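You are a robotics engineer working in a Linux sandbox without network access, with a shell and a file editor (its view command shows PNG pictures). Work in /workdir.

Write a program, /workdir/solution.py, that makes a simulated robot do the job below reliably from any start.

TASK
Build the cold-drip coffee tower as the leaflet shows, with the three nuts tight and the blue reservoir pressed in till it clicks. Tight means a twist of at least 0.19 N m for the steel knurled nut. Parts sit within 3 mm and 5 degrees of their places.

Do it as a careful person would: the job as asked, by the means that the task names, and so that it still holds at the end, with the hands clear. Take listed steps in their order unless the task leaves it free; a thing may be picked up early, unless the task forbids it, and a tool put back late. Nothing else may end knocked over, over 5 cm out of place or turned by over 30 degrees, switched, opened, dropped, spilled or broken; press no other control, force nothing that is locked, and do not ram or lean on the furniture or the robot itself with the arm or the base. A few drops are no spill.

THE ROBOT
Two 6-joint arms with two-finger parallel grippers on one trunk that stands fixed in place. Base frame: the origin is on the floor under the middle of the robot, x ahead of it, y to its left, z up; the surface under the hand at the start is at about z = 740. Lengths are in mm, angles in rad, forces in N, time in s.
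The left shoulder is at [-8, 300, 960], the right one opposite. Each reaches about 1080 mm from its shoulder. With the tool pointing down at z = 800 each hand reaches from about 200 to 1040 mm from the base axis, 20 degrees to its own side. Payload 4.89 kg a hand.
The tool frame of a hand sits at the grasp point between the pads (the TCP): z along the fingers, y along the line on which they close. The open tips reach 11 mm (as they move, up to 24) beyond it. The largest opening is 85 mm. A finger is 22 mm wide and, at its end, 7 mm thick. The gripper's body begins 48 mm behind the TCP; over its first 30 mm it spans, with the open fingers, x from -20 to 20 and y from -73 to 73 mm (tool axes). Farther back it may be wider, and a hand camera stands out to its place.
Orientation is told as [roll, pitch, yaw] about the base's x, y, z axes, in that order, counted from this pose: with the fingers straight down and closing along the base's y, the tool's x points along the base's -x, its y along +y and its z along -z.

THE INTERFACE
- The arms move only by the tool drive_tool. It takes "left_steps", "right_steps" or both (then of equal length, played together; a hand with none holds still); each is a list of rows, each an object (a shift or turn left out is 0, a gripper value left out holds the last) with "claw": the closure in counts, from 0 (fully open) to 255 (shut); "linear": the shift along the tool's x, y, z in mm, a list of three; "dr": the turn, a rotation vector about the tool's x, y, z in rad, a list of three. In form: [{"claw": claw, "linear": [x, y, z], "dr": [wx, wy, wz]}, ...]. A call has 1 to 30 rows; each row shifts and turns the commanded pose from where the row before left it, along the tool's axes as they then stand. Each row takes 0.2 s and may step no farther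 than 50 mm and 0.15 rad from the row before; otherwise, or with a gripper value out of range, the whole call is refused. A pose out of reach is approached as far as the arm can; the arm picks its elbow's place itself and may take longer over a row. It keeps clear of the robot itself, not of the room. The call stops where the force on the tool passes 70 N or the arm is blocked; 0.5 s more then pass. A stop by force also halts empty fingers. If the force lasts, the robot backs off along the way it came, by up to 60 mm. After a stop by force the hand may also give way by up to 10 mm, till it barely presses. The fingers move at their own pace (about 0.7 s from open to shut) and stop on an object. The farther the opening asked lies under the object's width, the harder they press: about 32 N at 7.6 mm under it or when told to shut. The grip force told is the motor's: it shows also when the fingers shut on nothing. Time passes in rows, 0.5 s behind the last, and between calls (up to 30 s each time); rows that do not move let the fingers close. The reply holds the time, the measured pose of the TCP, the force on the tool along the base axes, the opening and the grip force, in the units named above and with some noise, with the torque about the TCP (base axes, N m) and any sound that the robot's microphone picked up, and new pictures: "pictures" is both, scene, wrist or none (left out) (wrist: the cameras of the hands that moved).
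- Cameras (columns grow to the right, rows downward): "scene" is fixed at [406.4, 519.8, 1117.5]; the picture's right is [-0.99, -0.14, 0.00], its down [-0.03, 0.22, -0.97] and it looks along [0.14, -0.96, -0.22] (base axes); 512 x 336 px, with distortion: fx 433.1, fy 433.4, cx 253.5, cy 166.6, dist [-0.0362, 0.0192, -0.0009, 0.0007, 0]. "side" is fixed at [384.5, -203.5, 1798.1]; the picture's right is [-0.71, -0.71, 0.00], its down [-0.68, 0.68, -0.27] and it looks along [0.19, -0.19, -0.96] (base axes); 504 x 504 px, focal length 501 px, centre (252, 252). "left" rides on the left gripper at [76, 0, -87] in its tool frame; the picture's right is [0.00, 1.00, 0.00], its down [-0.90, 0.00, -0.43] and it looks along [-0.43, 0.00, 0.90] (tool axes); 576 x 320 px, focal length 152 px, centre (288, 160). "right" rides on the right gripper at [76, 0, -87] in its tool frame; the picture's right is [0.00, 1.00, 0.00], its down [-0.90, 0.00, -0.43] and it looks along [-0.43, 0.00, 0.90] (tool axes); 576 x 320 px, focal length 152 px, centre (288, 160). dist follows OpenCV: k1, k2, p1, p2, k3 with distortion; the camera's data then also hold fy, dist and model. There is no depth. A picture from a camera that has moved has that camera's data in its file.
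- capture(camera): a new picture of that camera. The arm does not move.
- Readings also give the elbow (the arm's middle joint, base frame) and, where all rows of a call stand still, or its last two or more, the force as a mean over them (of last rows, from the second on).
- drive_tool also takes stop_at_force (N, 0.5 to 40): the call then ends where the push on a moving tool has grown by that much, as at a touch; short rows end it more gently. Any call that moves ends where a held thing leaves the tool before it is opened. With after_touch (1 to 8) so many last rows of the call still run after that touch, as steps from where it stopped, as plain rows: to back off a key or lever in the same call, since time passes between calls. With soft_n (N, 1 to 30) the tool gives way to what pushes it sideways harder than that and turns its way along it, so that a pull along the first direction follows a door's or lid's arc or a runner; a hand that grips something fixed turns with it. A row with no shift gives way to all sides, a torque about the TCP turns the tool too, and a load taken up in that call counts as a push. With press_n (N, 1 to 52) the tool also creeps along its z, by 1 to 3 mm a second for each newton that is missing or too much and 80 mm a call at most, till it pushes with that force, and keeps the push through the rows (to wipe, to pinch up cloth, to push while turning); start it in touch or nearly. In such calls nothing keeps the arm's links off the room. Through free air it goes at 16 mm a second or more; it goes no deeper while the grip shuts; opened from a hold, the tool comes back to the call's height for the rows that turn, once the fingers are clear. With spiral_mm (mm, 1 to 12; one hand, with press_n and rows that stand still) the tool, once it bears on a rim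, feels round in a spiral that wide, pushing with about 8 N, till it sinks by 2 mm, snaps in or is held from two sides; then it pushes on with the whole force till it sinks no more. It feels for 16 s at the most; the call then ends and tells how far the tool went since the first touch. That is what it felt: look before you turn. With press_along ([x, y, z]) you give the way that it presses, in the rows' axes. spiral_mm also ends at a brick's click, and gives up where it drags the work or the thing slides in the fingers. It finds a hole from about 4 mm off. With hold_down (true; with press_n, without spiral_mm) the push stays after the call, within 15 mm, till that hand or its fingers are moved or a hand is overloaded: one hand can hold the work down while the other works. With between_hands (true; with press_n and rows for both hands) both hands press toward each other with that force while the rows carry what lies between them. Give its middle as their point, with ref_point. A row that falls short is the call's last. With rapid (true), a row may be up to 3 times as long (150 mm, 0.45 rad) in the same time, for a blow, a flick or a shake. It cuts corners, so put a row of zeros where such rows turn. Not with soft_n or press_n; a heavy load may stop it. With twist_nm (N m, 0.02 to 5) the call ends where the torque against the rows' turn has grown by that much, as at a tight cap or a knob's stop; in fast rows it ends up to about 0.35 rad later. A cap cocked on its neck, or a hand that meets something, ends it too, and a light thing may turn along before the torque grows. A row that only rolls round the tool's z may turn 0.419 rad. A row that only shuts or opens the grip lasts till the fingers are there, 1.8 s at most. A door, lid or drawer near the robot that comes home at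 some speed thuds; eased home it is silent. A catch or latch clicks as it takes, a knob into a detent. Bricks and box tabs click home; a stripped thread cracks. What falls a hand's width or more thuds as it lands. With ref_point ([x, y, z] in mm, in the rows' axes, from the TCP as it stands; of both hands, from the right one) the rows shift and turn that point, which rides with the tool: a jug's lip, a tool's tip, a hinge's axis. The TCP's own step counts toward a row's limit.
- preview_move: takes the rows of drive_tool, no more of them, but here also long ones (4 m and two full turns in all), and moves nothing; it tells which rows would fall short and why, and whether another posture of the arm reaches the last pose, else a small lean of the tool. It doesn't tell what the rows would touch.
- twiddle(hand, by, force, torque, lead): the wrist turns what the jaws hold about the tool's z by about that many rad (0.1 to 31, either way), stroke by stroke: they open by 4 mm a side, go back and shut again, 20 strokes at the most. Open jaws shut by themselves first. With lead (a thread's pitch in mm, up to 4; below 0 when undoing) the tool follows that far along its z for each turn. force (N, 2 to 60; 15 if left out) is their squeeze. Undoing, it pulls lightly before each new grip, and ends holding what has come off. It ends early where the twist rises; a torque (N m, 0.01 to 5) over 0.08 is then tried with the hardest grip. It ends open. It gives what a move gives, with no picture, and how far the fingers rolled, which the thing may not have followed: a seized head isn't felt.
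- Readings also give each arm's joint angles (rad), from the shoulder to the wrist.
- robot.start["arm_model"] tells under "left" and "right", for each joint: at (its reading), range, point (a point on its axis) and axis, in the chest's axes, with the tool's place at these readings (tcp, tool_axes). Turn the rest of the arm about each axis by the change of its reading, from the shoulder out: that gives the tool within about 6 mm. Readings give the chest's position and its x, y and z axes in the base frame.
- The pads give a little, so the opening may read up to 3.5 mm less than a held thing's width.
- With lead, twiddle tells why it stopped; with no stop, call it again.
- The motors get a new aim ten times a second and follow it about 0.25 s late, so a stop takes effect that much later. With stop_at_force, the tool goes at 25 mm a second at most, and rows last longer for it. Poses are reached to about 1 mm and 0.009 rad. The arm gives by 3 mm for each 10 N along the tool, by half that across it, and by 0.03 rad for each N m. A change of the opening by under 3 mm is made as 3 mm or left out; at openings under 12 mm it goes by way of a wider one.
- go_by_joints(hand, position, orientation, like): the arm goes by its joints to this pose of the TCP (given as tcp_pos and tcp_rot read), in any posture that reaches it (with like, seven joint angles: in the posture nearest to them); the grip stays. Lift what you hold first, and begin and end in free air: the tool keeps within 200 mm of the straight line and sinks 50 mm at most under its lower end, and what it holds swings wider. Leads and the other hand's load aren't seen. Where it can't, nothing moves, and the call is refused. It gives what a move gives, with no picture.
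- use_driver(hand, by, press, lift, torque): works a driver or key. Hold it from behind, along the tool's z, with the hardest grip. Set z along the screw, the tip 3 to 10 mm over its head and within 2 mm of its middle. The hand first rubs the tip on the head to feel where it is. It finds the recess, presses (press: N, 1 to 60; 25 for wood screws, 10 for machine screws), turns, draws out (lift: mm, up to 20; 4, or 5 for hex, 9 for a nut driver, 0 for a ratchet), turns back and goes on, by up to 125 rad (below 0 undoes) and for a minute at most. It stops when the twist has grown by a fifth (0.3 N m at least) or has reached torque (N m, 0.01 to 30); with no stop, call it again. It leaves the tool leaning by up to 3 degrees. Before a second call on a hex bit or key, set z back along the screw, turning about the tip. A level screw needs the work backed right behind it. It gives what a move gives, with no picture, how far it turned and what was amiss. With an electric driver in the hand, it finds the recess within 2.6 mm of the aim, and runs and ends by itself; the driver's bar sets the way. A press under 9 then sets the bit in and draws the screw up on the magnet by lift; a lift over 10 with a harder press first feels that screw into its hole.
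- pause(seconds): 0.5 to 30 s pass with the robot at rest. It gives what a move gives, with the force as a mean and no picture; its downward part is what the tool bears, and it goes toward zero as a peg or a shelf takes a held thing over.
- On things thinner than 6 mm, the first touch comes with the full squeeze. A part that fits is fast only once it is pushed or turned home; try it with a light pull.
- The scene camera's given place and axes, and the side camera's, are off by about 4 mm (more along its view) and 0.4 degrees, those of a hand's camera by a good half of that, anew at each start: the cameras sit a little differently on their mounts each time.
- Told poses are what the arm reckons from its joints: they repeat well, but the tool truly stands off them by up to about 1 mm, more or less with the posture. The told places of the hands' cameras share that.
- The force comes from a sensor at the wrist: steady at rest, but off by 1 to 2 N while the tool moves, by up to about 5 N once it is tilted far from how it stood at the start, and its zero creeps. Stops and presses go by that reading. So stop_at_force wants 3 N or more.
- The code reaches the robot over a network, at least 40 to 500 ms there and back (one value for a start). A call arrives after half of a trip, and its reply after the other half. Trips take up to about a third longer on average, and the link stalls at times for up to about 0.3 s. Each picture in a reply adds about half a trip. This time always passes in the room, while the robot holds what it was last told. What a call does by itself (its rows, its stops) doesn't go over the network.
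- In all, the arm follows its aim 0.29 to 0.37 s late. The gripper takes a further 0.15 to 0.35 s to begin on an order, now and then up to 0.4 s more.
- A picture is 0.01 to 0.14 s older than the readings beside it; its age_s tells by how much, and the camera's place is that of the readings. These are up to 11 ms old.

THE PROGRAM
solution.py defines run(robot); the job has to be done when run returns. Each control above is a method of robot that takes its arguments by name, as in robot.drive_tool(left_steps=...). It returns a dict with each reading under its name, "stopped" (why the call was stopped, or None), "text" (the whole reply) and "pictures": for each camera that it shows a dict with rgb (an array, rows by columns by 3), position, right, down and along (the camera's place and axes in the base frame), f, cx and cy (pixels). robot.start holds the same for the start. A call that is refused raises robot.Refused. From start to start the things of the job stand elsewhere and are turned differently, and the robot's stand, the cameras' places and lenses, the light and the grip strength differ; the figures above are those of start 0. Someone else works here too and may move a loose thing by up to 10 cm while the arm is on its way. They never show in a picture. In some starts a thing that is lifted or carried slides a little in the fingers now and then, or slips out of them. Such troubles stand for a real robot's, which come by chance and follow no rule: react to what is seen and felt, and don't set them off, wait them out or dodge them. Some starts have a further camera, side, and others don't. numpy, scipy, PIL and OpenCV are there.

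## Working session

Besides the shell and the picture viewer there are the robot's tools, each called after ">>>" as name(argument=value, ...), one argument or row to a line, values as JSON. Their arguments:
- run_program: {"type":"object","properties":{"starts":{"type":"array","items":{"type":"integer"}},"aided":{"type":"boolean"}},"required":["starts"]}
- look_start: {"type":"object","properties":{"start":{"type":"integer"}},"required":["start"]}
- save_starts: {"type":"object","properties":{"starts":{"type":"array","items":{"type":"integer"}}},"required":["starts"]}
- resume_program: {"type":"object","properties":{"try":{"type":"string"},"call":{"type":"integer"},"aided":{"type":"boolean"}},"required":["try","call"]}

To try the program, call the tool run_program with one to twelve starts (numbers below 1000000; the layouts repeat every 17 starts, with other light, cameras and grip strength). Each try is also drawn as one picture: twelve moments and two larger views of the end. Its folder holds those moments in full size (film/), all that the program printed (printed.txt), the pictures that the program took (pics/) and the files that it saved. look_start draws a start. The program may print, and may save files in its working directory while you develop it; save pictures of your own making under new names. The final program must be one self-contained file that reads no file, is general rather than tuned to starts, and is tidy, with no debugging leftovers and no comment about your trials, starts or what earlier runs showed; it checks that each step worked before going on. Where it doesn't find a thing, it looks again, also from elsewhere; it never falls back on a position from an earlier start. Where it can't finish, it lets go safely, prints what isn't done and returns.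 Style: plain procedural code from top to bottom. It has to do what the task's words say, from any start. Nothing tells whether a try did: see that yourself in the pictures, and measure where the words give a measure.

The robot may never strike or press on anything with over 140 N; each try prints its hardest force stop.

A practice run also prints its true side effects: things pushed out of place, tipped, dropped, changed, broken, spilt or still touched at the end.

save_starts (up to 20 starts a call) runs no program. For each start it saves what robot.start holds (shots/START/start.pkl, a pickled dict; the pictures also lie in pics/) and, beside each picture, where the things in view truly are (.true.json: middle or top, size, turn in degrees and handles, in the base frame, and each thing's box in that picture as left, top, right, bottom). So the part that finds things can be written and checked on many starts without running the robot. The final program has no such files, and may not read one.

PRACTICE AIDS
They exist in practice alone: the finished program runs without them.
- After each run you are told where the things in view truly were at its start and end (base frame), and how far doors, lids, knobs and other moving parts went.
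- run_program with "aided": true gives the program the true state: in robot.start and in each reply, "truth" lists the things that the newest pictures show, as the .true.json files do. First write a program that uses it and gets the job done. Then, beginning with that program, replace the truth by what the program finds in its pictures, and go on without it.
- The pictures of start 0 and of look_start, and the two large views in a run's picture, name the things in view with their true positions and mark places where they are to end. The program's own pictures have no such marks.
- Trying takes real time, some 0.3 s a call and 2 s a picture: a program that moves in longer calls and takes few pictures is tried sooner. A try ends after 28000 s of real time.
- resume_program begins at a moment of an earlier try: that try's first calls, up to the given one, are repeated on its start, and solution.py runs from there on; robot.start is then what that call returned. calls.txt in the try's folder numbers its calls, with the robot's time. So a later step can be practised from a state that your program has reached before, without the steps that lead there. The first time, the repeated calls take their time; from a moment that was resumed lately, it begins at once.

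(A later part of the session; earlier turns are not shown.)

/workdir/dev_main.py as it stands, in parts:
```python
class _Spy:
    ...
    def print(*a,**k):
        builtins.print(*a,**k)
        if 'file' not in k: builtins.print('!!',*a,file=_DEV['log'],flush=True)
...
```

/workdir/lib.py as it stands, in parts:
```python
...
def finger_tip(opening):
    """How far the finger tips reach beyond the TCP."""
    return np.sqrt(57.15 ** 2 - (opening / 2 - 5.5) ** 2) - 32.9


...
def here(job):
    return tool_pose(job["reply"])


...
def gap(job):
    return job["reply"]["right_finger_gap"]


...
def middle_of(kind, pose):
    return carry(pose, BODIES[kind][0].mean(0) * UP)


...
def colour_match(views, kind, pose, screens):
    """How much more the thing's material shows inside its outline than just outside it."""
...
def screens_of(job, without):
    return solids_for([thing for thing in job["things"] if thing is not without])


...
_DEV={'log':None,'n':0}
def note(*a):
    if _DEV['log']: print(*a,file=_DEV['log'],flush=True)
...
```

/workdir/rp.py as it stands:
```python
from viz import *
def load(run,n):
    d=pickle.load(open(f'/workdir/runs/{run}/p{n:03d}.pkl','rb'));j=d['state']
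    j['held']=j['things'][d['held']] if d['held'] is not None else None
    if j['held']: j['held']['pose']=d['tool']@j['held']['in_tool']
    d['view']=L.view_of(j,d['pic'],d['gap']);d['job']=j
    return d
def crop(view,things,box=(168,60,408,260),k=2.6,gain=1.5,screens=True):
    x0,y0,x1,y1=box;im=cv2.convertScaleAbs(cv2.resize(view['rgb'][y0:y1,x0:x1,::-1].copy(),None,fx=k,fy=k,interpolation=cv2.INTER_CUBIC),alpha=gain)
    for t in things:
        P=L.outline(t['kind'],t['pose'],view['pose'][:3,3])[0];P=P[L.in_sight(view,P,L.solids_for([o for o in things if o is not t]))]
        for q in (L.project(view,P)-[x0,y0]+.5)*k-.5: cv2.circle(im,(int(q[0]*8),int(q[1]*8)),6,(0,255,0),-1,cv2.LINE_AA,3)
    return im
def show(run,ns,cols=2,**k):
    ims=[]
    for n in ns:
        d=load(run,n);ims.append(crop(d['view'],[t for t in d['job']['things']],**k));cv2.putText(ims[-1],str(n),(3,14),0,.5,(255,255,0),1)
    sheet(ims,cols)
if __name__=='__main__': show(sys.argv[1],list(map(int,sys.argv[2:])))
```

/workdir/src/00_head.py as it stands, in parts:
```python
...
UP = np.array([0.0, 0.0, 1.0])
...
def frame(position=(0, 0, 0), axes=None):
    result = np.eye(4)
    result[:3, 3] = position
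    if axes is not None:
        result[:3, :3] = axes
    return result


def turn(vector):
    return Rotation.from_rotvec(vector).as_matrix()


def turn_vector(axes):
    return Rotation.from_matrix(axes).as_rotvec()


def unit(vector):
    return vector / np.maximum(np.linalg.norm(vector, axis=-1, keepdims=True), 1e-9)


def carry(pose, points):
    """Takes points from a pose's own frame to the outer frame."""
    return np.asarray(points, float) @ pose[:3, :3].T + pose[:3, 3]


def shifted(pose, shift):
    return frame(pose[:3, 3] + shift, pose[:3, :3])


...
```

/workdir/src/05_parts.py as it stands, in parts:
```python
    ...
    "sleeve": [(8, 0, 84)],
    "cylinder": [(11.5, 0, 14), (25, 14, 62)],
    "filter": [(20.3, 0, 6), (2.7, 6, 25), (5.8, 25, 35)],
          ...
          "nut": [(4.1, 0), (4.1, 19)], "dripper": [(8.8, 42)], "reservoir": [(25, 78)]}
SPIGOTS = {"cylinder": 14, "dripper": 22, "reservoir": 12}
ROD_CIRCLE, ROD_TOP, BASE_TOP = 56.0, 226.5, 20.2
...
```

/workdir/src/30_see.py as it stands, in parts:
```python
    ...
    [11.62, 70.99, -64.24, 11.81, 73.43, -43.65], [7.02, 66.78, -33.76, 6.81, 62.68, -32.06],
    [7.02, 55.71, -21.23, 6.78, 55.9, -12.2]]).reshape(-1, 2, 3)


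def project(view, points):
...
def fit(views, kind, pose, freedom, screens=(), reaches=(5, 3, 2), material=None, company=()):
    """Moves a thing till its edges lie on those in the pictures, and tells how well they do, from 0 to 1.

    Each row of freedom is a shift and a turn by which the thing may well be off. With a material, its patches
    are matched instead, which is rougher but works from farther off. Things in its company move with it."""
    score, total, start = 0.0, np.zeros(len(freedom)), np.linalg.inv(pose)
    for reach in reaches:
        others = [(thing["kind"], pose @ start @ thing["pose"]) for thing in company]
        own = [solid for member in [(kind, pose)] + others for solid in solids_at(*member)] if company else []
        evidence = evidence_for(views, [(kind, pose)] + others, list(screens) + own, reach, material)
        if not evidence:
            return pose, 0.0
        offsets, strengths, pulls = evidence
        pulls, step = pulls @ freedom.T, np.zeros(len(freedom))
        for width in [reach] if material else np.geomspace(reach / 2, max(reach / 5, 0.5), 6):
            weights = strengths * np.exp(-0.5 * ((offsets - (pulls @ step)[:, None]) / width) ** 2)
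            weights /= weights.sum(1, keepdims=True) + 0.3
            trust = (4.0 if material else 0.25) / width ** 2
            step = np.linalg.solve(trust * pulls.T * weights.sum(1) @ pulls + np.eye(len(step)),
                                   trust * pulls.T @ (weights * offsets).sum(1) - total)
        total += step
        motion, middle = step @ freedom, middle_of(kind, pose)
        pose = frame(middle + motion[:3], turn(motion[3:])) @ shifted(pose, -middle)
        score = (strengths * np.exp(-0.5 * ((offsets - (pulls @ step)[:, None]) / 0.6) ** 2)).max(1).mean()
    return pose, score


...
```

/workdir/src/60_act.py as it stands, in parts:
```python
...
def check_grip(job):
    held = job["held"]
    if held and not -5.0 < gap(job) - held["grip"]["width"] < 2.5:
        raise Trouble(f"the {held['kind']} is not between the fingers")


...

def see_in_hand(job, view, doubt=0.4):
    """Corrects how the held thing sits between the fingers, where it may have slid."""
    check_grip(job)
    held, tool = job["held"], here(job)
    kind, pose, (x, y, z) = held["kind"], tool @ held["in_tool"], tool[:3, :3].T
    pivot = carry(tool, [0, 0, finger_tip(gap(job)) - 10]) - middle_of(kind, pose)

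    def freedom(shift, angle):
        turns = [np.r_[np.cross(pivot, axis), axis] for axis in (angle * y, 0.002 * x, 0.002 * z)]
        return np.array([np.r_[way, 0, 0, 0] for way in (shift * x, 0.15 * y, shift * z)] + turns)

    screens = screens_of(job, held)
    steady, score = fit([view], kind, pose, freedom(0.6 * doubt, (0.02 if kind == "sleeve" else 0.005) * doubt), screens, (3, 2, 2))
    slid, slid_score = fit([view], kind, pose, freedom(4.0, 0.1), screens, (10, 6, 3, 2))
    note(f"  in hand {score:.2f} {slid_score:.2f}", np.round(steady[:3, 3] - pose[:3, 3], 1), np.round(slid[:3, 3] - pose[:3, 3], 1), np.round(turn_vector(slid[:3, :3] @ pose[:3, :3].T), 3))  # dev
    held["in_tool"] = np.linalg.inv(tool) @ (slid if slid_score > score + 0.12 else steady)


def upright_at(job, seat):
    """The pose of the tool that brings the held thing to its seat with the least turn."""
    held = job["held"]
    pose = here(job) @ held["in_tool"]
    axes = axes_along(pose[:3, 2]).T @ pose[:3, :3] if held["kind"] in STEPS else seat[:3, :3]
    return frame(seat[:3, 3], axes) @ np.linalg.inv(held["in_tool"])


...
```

```bash
cd /workdir; cat > lg <<'E'
#!/bin/bash
# lg run from to  -> compact log of steps
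awk -v a=$2 -v b=$3 'BEGIN{s=-1} /^== step/{s=$3} s>=a&&s<=b' runs/$1/log.txt | sed 's/stopped in row/S/; s/(right hand)//; s/; the commanded.*//; s/  */ /g; s/\[ /[/g; s/ \]/]/g; s/\.\]/]/g; s/-0\. /0 /g; s/ 0\. / 0 /g' | tr '\n' ';' | sed 's/== step/\n#/g; s/; pic / p/g' | cut -c1-${4:-1500}; echo
E
chmod +x lg; ./lg 012_start12 0 7 1100; ./lg 012_start7 4 6
```

```text
# 0 call 27;carafe final 0 10/7 [424. -251. 740] t=34 p12; confirm 0.48 0.64 [0.2 -0.1 -0.4] p13; confirm 0.49 0.66 [0.4 0.2 -0.4]; grip gap 55.5 of 56 [0.41 0 0.15] [-0.1 0.1 0] p14; in hand 0.54 0.45 [0.3 0 -0.3] [7.4 0 3.1] [0.001 -0.11 0] p15; in hand 0.48 0.45 [0. -0.2 -0.1] [-0.9 -0.2 2.9] [-0.001 0.015 -0]; tower 0.72 [-0.4 -0.3 -0] [-0.001 0 0] p16; in hand 0.55 0.56 [0.1 -0.1 0.1] [0 -0.1 0.1] [0 0.006 -0]; tower 0.73 [-0.1 -0.3 -0.4] [0. 0 -0]; entered 0 0 [-0.3 0.2]; feel [0.4 0 5.9] [-0.3 0.1 0.7] S; seat -0.1 [0.2 -0.3 13.5] p17; tower 0.67 [-0.2 0 -0.2] [0.001 0 -0.003]; seated 0.76 0.30 [-0.5 0.1 -0.4] TRUE [-1.1 -0.9 0] t0;
# 1 call 54;sleeve final 38 10/8 [564. -436. 752] t=106 p18; confirm 0.60 0.86 [0.1 0.1 -0.4] p19; confirm 0.64 0.83 [1.2 -0.2 -0.6]; grip gap 15.5 of 16 [-0.64 -0.32 -0.42] [0.1 0 0] p20; in hand 0.73 0.75 [0.9 -0.2 0.5] [1.1 -0.2 0.4] [0.004 0.012 0] p21; in hand 0.72 0.77 [-0.2 0.1 0] [-0.2 0.1 -0.3] [-0.007 0.031 -0]; tower 0.68 [-0.3 -0.2 0.1] [0. 0 -0.001]; feel [-0.7 -0.4 5.9] [0. 0.9 0.7] S p22; in hand 0.70 0.75 [0 0 -0] [0 0 -0.6] [-0.009 0.032 -0]; entered 1.2 0 [0 0.6]; feel [1.7 0.9 5.7] [-0.5 0.3 0.2] S; seat -0.3 [-25.7 49.2 21.7] p23; tower 0.62 [-0.5 -0.1 0.4] [0. 0 -0.003]; seated 0.63 0.73 [0.2 0.9 0.1] TRUE [1.1 -0.3 0] t0;
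# 2 call 86;sleeve final 38 10/8 [552. -529. 752] t=168 p24; confirm 0.59 0.87 [-0.8 -0.3 -0.1] p25; confirm 0.54 0.88 [0.2 -1.5 -0.5]; grip gap 15.2 of 16 [-0.96 -0.74 -0.9] [0. 0 0] p26; in hand 0.68 0.71 [-0.2 -0.5 0.1] [-0.2 -0.8 -0.3] [0.026 0.005 0] p27; in hand 0.73 0.74 [-0.1 -0.2 0] [-0.3 -0.2 -0.1] [-0.001 0.024 0]; tower 0.64 [-0.3 -0.3 0.4] [0.001 0 -0.001]; feel [0.9 0.6 3.5] [0. 0.2 0.1] S p28; in hand 0.74 0.77 [0 0 -0] [0.1 0 -0.7] [0 0.022 0]; entered 1.2 0 [-0.3 -0.2]; feel [0.9 0.6 5.6] [0.7 0 0.4] S; seat -0.4 [-26.3 -48.5 21.9] p29; tower 0.62 [-0.1 -0.3 0.1] [-0.001 0 0.001]; seated 0.80 0.79 [-0.3 -0.6 -0.1] TRUE [-1.2 -1.3 0] t0;
# 3 call 118;sleeve final 38 10/8 [558. -483. 752] t=233 p30; confirm 0.64 0.89 [0.1 -0.4 -0.3] p31; confirm 0.61 0.90 [-0.4 -2.4 -0.9]; grip gap 15.5 of 16 [-0.95 -0.72 -1.08] [0. 0 0.1] p32; in hand 0.57 0.59 [0 -0.9 0.1] [0 -0.4 -2.2] [0.021 0 -0] p33; in hand 0.63 0.59 [0.2 -0.2 -0.2] [-8.6 0 -3.6] [0. 0.119 0.001]; tower 0.63 [-0.4 -0.3 -0.3] [0 0.001 -0.001]; feel [0.1 -0.2 15.4] [-0.3 0.5 1.6] S p34; in hand 0.64 0.76 [0. -0.2 0] [-0.2 -0.2 -1.5] [-0.001 0.014 0]; feel [-0.2 -0.3 14.9] [0.4 0.7 1.4] S p35; in hand 0.66 0.74 [0 0 0] [-2.7 0 -1.4] [0. 0.041 -0]; feel [0.8 0.3 13.9] [-0.5 0.5 0.3] S p36; in hand 0.66 0.80 [0 -0.1 -0] [-1.4 -0.1 -1.2] [-0.001 0.023 0]; feel [-1. -0.3 12.7] [-0.7 0.5 1.6] S p37; in hand 0.59 0.74 [0. 0 -0] [-4. 0.1 -5] [0. 0.069 0]; feel [0.9 -0.4 2.3] [0.6 0 -0.9] S p38; in hand 0.68 0.84 [0 0 -0] [3.5 0 -3.2] [0. -0.021 -0]; feel [0. -0.1 4.1] [-0.4 0 0.5] S p39; in hand 0.86 0.89 [-0.1 0 -0.1] [-0.2 0 -0.6] [0 0.02 -0]; feel [-0.5 0.4 4] [-0.2 -0.1 0.2] S p40; in hand 0.86 0.88 [0 0 0] [-0.3 0 -0.1] [0 0.022 0]; feel [-0.6 0.3 2.6] [0.8 -0.7 0.4
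# 4 call 299 p68 p69 p70; tower 0.53 [-0.3 -0.1 -0.4] [0.001 0.001 0.002];plate final -15 10/10 [882. -202. 740] t=533 p71; confirm 0.77 0.77 [-0.1 0.2 0.4] p72; confirm 0.77 0.71 [-0.4 -0.2 0.4]; grip gap 27.9 of 28.0 [0.85 0.29 0.51] [0. 0 0] p73; in hand 0.67 0.66 [-0.2 0.3 -0.3] [0 0 0.1] [-0.033 -0.019 0.001] p74; in hand 0.48 0.64 [0. 0 -0.1] [0.4 0.9 -3.8] [-0.019 0.011 0.001]; tower 0.74 [-0.5 0.8 0] [-0.001 -0.001 -0.003]; entered 0 0 [0.4 0.3]; feel [0.3 -0.2 3.4] [0.5 -0.2 -0.1] S; seat -2.4 [-0.4 0.9 103.6] p75; tower 0.66 [-0.4 0.1 -0.2] [0.003 0 0.002]; seated 0.72 0.38 [-0.5 -0.1 -0] TRUE [-7.8 11.3 0] t0;
# 5 call 332;cylinder final 0 10/10 [584. -267. 740] t=585 p76; confirm 0.36 0.71 [0.8 0.2 -0.6] p77; confirm 0.37 0.85 [0.8 0.4 -0.8]; grip gap 49.6 of 50 [-0.26 -0.26 0] [0. -0.1 0] p78; in hand 0.33 0.38 [0.4 -0.1 -0] [0.1 0 3.7] [0 -0.036 0] p79; in hand 0.43 0.44 [-0.1 0 -0.1] [0.4 0 -0.3] [0 -0.007 0]; tower 0.62 [-0.2 -0.3 -0.6] [-0.001 0.001 0.002]; receiver 0.63 [-0.4 -0.1 0.1]; feel [0.2 0.1 2.6] [1.1 -0.2 0.6] S p80; in hand 0.42 0.41 [0. 0 0] [0.1 0 2.4] [0 -0.023 -0]; entered 1.2 0 [0.1 -0.8]; feel [0.1 0.5 3.5] [-0.1 -0.4 0.6] S; seat -2.5 [0.7 0.3 101] p81; tower 0.60 [0 -0.4 -0.3] [-0.001 0 -0.003]; seated 0.55 0.32 [-0.8 -0.2 -1.7] TRUE [0.2 -0.7 -2] t0;
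# 6 call 363;filter final 0 10/5 [559. -360. 740] t=637 p82; confirm 0.67 0.69 [0.4 0 -0.1] p83; confirm 0.68 0.66 [0.3 -0.1 -0]; grip gap 11.5 of 11.6 [0.07 -0.3 -0.02] [-0.1 0 0] p84; in hand 0.59 0.63 [-0.4 0 -0] [-0.8 0.1 1.7] [-0.007 -0.027 -0] p85; in hand 0.56 0.61 [0.1 0 0.1] [0.1 0 1.7] [0. -0.039 -0]; tower 0.62 [-0.2 -0.2 0] [0 0.001 -0.001]; receiver 0.55 [-0.7 0.1 -0.1]; entered 0 0 [-0.5 0.7]; feel [-0.1 -0.2 7.1] [0.2 -0.1 -0.1] S; seat 1.1 [-0.9 -0.4 122] p86; tower 0.61 [0.2 -0.4 -0.2] [0 0 0.001]; seated 0.00 0.00 [0. 0 0] TRUE [0.2 -0.7 50] t2;
# 7 call 389;spreader final -30 8/5 [712. -525. 740] t=687 p87; confirm 0.29 0.39 [-0.2 0.9 0];!! spreader: the spreader is not where it was p88 p89 p90 p91;search bar1.27 rac1.00 res1.16t90 dri1.12 sle1.02 sle1.01 sle0.97 pla1.24 cov1.19 nut0.99 nut0.99 nut0.90 spr1.14 [];spreader final -30 8/5 [712. -525. 740] t=727 p92; confirm 0.28 0.46 [-0.6 3.3 -0]; feel [0. 0.7 0.6] [-0.9 -0.7 -0.2] S;!! spreader: something is in the way to the spreader p93 p94 p95 p96;search bar1.27 rac1.00 res1.16t90 dri1.12 sle1.02 sle1.01 sle0.97 pla1.24 cov1.19 nut0.99 nut0.99 nut0.90 spr1.13 [];spreader final -30 8/5 [711. -526. 740] t=770 p97; confirm 0.27 0.50 [0.6 1.6 0] p98; confirm 0.30 0.36 [-0.6 -0.5 -0];!! spreader: the spreader is not where it was p99 p100 p101 p102;search bar1.27 rac1.00 res1.16t90 dri1.12 sle1.02 sle1.01 sle0.97 pla1.24 cov1.19 nut0.99 nut0.99 nut0.90 spr1.12 [];spreader final -30 8/5 [711. -527. 740] t=811 p103; confirm 0.27 0.42 [-1.9 2.5 0];!! spreader: the spreader is not where it was;


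# 4 call 204 p47 p48 p49; tower 0.62 [0 0.8 -0.9] [0.003 -0.002 -0.003];plate final -15 10/10 [780. -478. 740] t=356 p50; confirm 0.80 0.73 [-0.3 0 0.3] p51; confirm 0.73 0.72 [0. 0.1 0.1]; grip gap 28.0 of 28.0 [-0.11 -0.25 0.9] [-0.1 -0.4 1.1];!! plate: S 10 : the held thing left the tool p52 p53 p54 p55;search bar1.28 rac0.99 res1.11t90 spr1.07 dri1.04 sle1.05 sle0.99 sle0.93 pla1.20 cov1.21 cyl0.92 fil1.07 nut1.04 nut1.00 nut0.95 pla1.05t17 [];cylinder park 0 10/10 [774. -377. 740] t=402 p56; confirm 0.57 0.81 [-0.6 0.6 -0.3] p57; confirm 0.55 0.83 [-0.4 1.1 -0.7]; grip gap 50.0 of 50 [-0.32 0.17 0.82] [0. 0 0] p58; in hand 0.44 0.42 [0.2 0.3 -0.1] [0.3 0.5 1.8] [0.025 -0.015 0] p59; in hand 0.38 0.43 [0 0.1 -0.2] [1. 0.3 -1.1] [0.001 -0.005 -0]; feel [0.6 0.8 5.2] [-0.2 0.1 1.1] S;plate final -30 8/10 [784. -301. 740] t=472 p60; confirm 0.82 0.79 [-0.6 0.1 0.1] p61; confirm 0.77 0.78 [-0.5 0.2 0.1]; grip gap 28.0 of 28.0 [-1.19 -0.88 0.49] [0. 0 0] p62; in hand 0.72 0.72 [0. 0.1 -0.6] [0.1 0.2 -0.7] [-0.004 0.002 0] p63; in hand 0.70 0.73 [0.2 0 -0.1] [0.3 0 0.3] [0. -0.027 0]; tower 0.84 [-0.1 -0.7 -0] [0. 0 0]; entered 0 0 [0. -0.8]; feel [0.1 -0.3 6.5] [-1.5 -0.5 1.9] S; seat 0.5 [0 -0.8 106.5] p64; tower 0.65 [0.6 -0.6 -0.2] [0. 0 0.001]; seated 0.66 0.20 [0.2 0 0.1] TRUE [-7.7 11.6 0] t0;
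# 5 call 279;cylinder final 0 10/10 [444. -215. 740] t=526 p65; confirm 0.41 0.54 [0.4 0.9 -0.6] p66; confirm 0.45 0.64 [0.4 0.8 -1]; grip gap 50.0 of 50 [-0.27 0.15 0.61] [0. 0.2 0] p67; in hand 0.41 0.44 [0.6 0.2 -0.2] [1.4 0.4 -0.7] [0.002 -0.009 -0] p68; in hand 0.42 0.40 [0.1 0.1 0] [1.5 0 0.7] [0 -0.069 0]; tower 0.68 [0.3 -0.8 0.4] [-0.002 0 -0.001]; receiver 0.66 [0.2 -0.1 -0.1]; entered 0 0 [0.1 0]; feel [-0.1 -0.1 2.5] [-0.5 0.1 1.1] S; seat -3.5 [0.3 -0.4 100.9] p69; tower 0.62 [0 -0.8 -0.3] [-0.001 0.001 0.002]; seated 0.59 0.32 [-1.3 0.2 -2] TRUE [-1.7 -0.4 -2] t0;
# 6 call 305;filter final 0 10/5 [362. -334. 740] t=568 p70; confirm 0.66 0.76 [0. 0 -0.2] p71; confirm 0.70 0.67 [-0.1 0 -0.1]; grip gap 11.5 of 11.6 [-0.45 0.01 0.64] [-0.1 0 0] p72; in hand 0.64 0.67 [0.1 0 -0] [0.2 0 1] [-0.009 -0.035 -0] p73; in hand 0.52 0.54 [0.1 0.1 0] [0.7 0.1 -0.2] [0. -0.033 -0]; tower 0.63 [-0.2 -0.7 -0.5] [-0.002 0 0.001]; receiver 0.57 [-1. 0.1 -0.1]; entered 0 0 [0.1 -0.4]; feel [-0.7 0.3 7.3] [-0.8 -0.3 1.5] S; seat 1.3 [-1.7 -0.1 121.7] p74; tower 0.60 [-0.1 -0.9 -0.5] [-0.001 0.001 0.001]; seated 0.00 0.00 [0. 0 0] TRUE [-2.7 0.6 80] t2;
```

```bash
cd /workdir && python3 - <<'E'
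from rp import *
show('012_start12',[26,32,33,38,74,85],3,box=(208,40,368,260),k=2.5)
E
```

```text
(no output)
```

View /workdir/v/a.png

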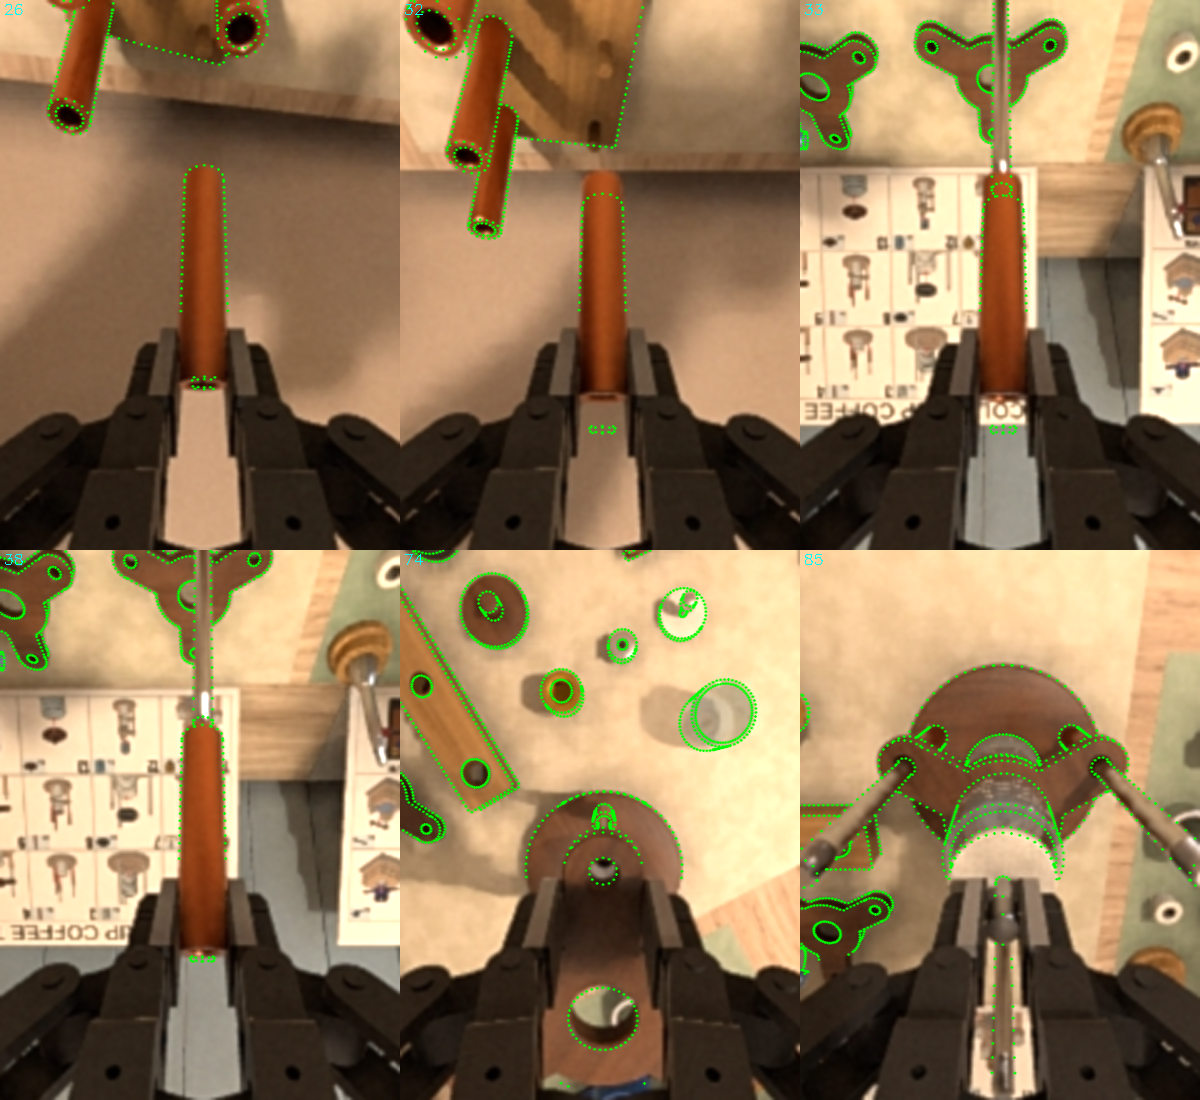

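```bash
cd /workdir && python3 - <<'E'
p='src/05_parts.py';s=open(p).read()
s=s.replace('"cylinder": [(11.5, 0, 14), (25, 14, 62)]','"cylinder": [(11.5, 0, 16), (25, 16, 62)]').replace('{"cylinder": 14,','{"cylinder": 16,')
open(p,'w').write(s)
p='src/30_see.py';s=open(p).read()
s=s.replace('''    score, total, start = 0.0, np.zeros(len(freedom)), np.linalg.inv(pose)
''','''    score, total, start = 0.0, np.zeros(len(freedom) + 1), np.linalg.inv(pose)
''')
s=s.replace('''        pulls, step = pulls @ freedom.T, np.zeros(len(freedom))
''','''        pulls, step = np.c_[pulls @ freedom.T, np.full(len(pulls), BLUR_BIAS)], np.zeros(len(total))
        offsets = offsets - BLUR_BIAS * total[-1]
''').replace("motion, middle = step @ freedom,","motion, middle = step[:-1] @ freedom,")
s=s.replace('''-1, 2, 3)
''','''-1, 2, 3)
BLUR_BIAS = 0.25  # pixels by which blur may make a thing look wider or slimmer all round
''',1)
open(p,'w').write(s)
p='src/60_act.py';s=open(p).read()
a=s.index('def see_in_hand');b=s.index('def upright_at')
s=s[:a]+'''def see_in_hand(job, view, doubt=0.4):
    """Corrects how the held thing sits between the fingers, where it may have slid."""
    check_grip(job)
    held, tool = job["held"], here(job)
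    kind, pose, (x, y, z) = held["kind"], tool @ held["in_tool"], tool[:3, :3].T
    pads, screens = carry(tool, [0, 0, finger_tip(gap(job)) - 8]), screens_of(job, held)

    def fitted(guess, shift, angle, reaches):
        lever = pads - middle_of(kind, guess)
        freedom = [np.r_[way, 0, 0, 0] for way in (shift * x, 0.15 * y, shift * z)] \\
            + [np.r_[np.cross(lever, axis), axis] for axis in (angle * y, 0.002 * x, 0.002 * z)]
        result, score = fit([view], kind, guess, np.array(freedom), screens, reaches)
        return result, score + 0.5 * colour_match([view], kind, result, screens)

    steady, score = fitted(pose, 0.6 * doubt, (0.015 if kind == "sleeve" else 0.005) * doubt, (3, 2, 2))
    ways = [-UP] + [sign * pose[:3, 2] for sign in (-1, 1) if pose[2, 2] < 0.9]
    guesses = [shifted(pose, length * unit(way - y * (way @ y))) for way in ways for length in (0, 4, 8, 13, 19)] \\
        + [frame(pads, turn(angle * y)) @ shifted(pose, -pads) for angle in (-0.3, -0.12, 0.12, 0.3)]
    slid, slid_score = max((fitted(guess, 1.5, 0.03, (5, 3, 2)) for guess in guesses), key=lambda result: result[1])
    note(f"  in hand {score:.2f} {slid_score:.2f}", np.round(steady[:3, 3] - pose[:3, 3], 1), *([np.round(slid[:3, 3] - pose[:3, 3], 1), np.round(turn_vector(slid[:3, :3] @ pose[:3, :3].T) @ y, 3)] * int(slid_score > score + 0.06)))  # dev
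    held["in_tool"] = np.linalg.inv(tool) @ (slid if slid_score > score + 0.12 else steady)


'''+s[b:]
open(p,'w').write(s)
E
./mk dev_main.py; cat > tinh.py <<'E'
from rp import *
import glob,re
L._DEV['log']=sys.stdout
def inhand(run,ns=None):
  for f in sorted(glob.glob(f'runs/{run}/p*.pkl')):
    n=int(f[-7:-4]);d=pickle.load(open(f,'rb'))
    if d['held'] is None or (ns and n not in ns): continue
    d=load(run,n);j=d['job'];T=d['tool']
    from scipy.spatial.transform import Rotation as R
    j['reply']=dict(right_tcp_pos=T[:3,3],right_tcp_rot=R.from_matrix(T[:3,:3]@L.POINTING_DOWN).as_euler('xyz'),right_finger_gap=d['gap'])
    print(n,j['held']['kind'][:3],end='');L.see_in_hand(j,d['view'],1.0)
if __name__=='__main__':
  inhand('012_start12',[14,15,16,20,21,26,27,32,33,73,74,78,79,84,85]);inhand('012_start7')
E
python3 tinh.py | tr '\n' ';' | sed 's/  */ /g; s/in hand //g'
```

```text
14 car 0.93 0.94 [ 0.4 -0. -0.3];15 car 0.72 0.73 [ 0.2 -0.1 -0.3];16 car 0.92 0.92 [ 0.3 -0.1 0.1];20 sle 1.25 1.25 [ 0.5 -0.1 0.6];21 sle 1.23 1.24 [-0.6 -0. 0.1];26 sle 1.26 1.26 [-0.4 0.1 0.2];27 sle 1.25 1.25 [-0.5 -0.3 0.1];32 sle 0.99 1.31 [-0. -0.1 0.1] [-0.1 1.1 -9.7] 0.009;33 sle 1.08 1.29 [ 0.1 -0.2 -0.5] [-3.1 -0.1 -9. ] 0.032;73 pla 0.96 1.03 [-0.2 0.3 -0.3] [ 0. -0.1 1.7] -0.095;74 pla 0.41 0.53 [ 0. 0. -0.6] [ 1.2 2.3 -6. ] -0.013;78 cyl 0.71 0.72 [ 0.1 -0.1 -0. ];79 cyl 0.86 0.89 [-0.3 -0. -0.1];84 fil 0.87 0.88 [-0.3 0. -0.1];85 fil 0.85 0.96 [0.3 0. 0.2] [2.1 0. 0. ] -0.258;14 car 0.73 0.76 [ 0.6 -0. -0.5];15 car 0.65 0.66 [ 0.2 -0.1 0.1];16 car 0.82 0.82 [-0.3 0.2 0.1];20 sle 1.11 1.13 [-0. 0. 0.3];21 sle 1.08 1.12 [ 0.2 -0.3 0.2];25 sle 1.15 1.17 [0.1 0.2 0.5];26 sle 1.13 1.12 [-0.1 -0.2 0. ];27 sle 1.14 1.12 [-0.3 -0.3 -0.1];28 sle 1.18 1.18 [-0.4 -0.2 -0. ];29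 sle 1.19 1.21 [-0.4 -0.1 0.1];30 sle 1.18 1.18 [-0.4 -0.2 -0.1];31 sle 1.20 1.19 [-0.3 -0.1 -0. ];32 sle 1.22 1.24 [-0.7 -0.2 -0.4];33 sle 1.27 1.27 [-0.2 -0.2 0.1];37 sle 1.09 1.16 [ 0. 0.1 -0.3] [ 0. -1.3 -2.8] -0.008;38 sle 1.19 1.24 [-0.2 -0.1 -0.3];39 sle 1.23 1.26 [-0.2 -0.1 -0.4];40 sle 1.21 1.24 [0.1 0.1 0.1];41 sle 1.32 1.32 [0.1 0. 0.1];42 sle 1.25 1.27 [-0.1 -0. -0.1];43 sle 1.25 1.26 [-0. -0. -0.1];44 sle 1.25 1.27 [-0. 0. -0.1];45 sle 1.24 1.26 [ 0. -0. 0.];58 cyl 0.83 0.82 [-0.1 -0.3 0.1];59 cyl 0.66 0.68 [ 0. 0.1 -0.6];62 pla 1.06 1.07 [ 0. 0.1 -0.5];63 pla 1.09 1.10 [0.3 0. 0.2];67 cyl 0.65 0.66 [ 0.3 0.1 -0.2];68 cyl 0.77 0.80 [-0.2 0. 0.1];72 fil 0.89 0.92 [ 0.1 -0. -0. ];73 fil 0.75 0.77 [0.2 0.1 0. ];
```

```bash
cd /workdir && ./lg 012_start7 1 3 2600 | sed 's/in hand [^;]*;//g'; ./lg 012_start12 3 3 9000 | sed 's/in hand [^;]*;//g' | cut -c 480-2000
```

```text
# 1 call 54;sleeve final 38 10/8 [417. -572. 752] t=97 p18; confirm 0.61 0.66 [-0.6 -0.5 -0.2] p19; confirm 0.65 0.54 [-0.6 -1.4 -0.2]; grip gap 14.8 of 16 [-1.68 0.87 0.39] [0. -0.1 0.1] p20;   tower 0.67 [-0.4 0.6 0.2] [0. -0.001 -0.002]; entered 0 0 [-0.1 -0.3]; feel [0.4 -0.9 5.4] [2.7 0.8 0.4] S; seat -0.6 [55.9 -0.4 21.6] p22; tower 0.68 [0.6 -0.2 0.1] [0.001 0 -0.023]; seated 0.73 0.80 [0.6 0.4 -0.1] TRUE [0.1 -0.9 0] t0;
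# 2 call 81;sleeve final 38 10/8 [418. -525. 752] t=154 p23; confirm 0.65 0.89 [-0.6 -0.6 -0.3] p24; confirm 0.71 0.79 [-0.1 -1.7 -0.6]; grip gap 15.2 of 16 [-1.97 1.22 0.79] [0. 0 0.1] p25;   tower 0.63 [0.8 -0.8 0.2] [0 0 -0.01]; feel [0.7 0.6 4.6] [-1.6 -0.1 0.6] S p27;  feel [0.4 0.5 3.8] [-1.8 -0.3 -0.1] S p28;  feel [0.2 0.3 3.4] [-1.5 -0.6 0.1] S p29;  feel [1.1 0 3.6] [-1. -0.2 -0.5] S p30;  feel [-0.3 0.5 5.4] [-1.9 -0.3 0.7] S p31;  feel [-0.4 0 6.2] [-2.1 -0.3 0.8] S p32;  feel [0.2 0.2 3.7] [-1.8 -0.1 0.8] S p33;  entered 2.3 15 [0.2 1.2]; feel [0.2 0.9 5.2] [1.9 1. 1.5] S; seat -0.8 [-24.4 49.3 21.3] p34; tower 0.61 [-0.1 -0.2 0.2] [0 -0.001 -0.002]; seated 0.65 0.75 [0.5 0.4 0.1] TRUE [0.1 -0.4 0] t0;
# 3 call 143;sleeve final 38 10/8 [362. -524. 752] t=251 p35; confirm 0.64 0.86 [-1. -0.7 -0.1] p36; confirm 0.68 0.89 [-0.6 -5.3 -0.9]; grip gap 15.5 of 16 [-1.6 1.28 1.15] [-0.1 0 0.1] p37;   tower 0.62 [0.8 1. -0.3] [-0.001 0 0.002]; feel [-0.4 0.5 4.9] [-2.2 -0.4 1.6] S p39;  feel [0.7 0.2 2.7] [-1.1 0.3 1] S p40;  feel [0 -0.5 3.4] [0.5 0.3 1.7] S p41;  feel [0 0.4 3.8] [-1.1 -0.5 1.2] S p42;  feel [0.1 0.1 3.8] [-1.3 -0.5 1.3] S p43;  feel [0.3 -0.1 3.9] [-1.2 -0.5 1.6] S p44;  feel [-0.9 0.1 4] [-1.6 -0.9 1.5] S p45;  entered 2.3 15 [0.2 -0]; feel [0. 0.3 50.9] [1.9 4.4 -0.9] S; STUCK; feel [0. 0.5 61] [0.8 2.4 -0.9] S; seat 55.0 [-24.8 -46.1 76.7] p46; tower 0.65 [0.7 0.3 -0.1] [0. 0 -0]; seated 0.73 0.79 [-0.9 -0.5 -0.3] TRUE [-1.9 -0.4 0] t0;


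.4 0 0.5] S p39;  feel [-0.5 0.4 4] [-0.2 -0.1 0.2] S p40;  feel [-0.6 0.3 2.6] [0.8 -0.7 0.4] S p41;  feel [-0.4 0.2 4.3] [0.1 0.1 0.4] S p42;  feel [-0.4 0.1 4.3] [0. -0.2 1.1] S p43;  feel [-0.1 0 4.5] [-0.2 0.5 0.3] S p44;  feel [0 0.6 4.1] [-0.6 0.4 0.3] S p45;  feel [-0.5 0.7 4] [-0.2 0.4 0.6] S p46;  feel [-0.3 0.2 4.3] [0.1 -0.1 0.3] S p47;  feel [0.5 -0.4 4.2] [0. 0.3 0.2] S p48;  feel [0.3 0.2 3.3] [0. 0.2 0.3] S p49;  feel [-0.2 0.1 2.8] [0.3 0.5 0.7] S p50; !! sleeve: the sleeve finds no way in p51;  feel [-0.9 -0.3 4.5] [0.7 0.8 0.5] S p52 p53 p54 p55;search bar1.27 rac1.00 res1.16t90 spr1.10 dri1.12 sle1.02 sle1.01 sle0.97 pla1.26 pla1.24 cov1.19 cyl0.86 fil1.09 nut0.99 nut0.99 nut0.90 sle1.14 [];sleeve final 38 10/8 [479. -56. 740] t=418 p56; confirm 0.80 0.84 [0.9 0.4 -0.6] p57; confirm 0.80 0.89 [2.2 1. -0.4]; grip gap 14.9 of 16 [0.38 0.36 -0.06] [-0.2 -0.1 -1.1] p58;   tower 0.73 [-0.5 -0.3 -0.5] [-0.001 0.001 -0.001]; feel [-0.3 0.8 5] [-0.3 -0.2 0.2] S p60;  feel [0.4 0 4] [1.1 0 0.7] S p61;  feel [-0.4 -0.2 4.8] [0.2 0 0.1] S p62;  feel [0.5 -0.1 4.9] [-0.1 0 0.3] S p63;  feel [-0.3 0.3 4.9] [-0.2 -0.3 0.4] S p64;  feel [-0.4 0.2 4.7] [-0.2 0.3 0.2] S p65;  feel [0.5 0.1 3.8] [0.2 0 0] S p66;  entered 2.3 15 [0.2 -0.1]; feel [0.1 -0.1 4.9] [-0.3 -1. 0.2] S; seat -1.1 [58.1 0.2 20.4] p67; tower 0.56 [-0.5 -0.3 -0] [0.001 0.001 0.001]; seated 0.54 0.78 [0.8 0.9 -0.3] TRUE [-1.1 0 0] t0;
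```

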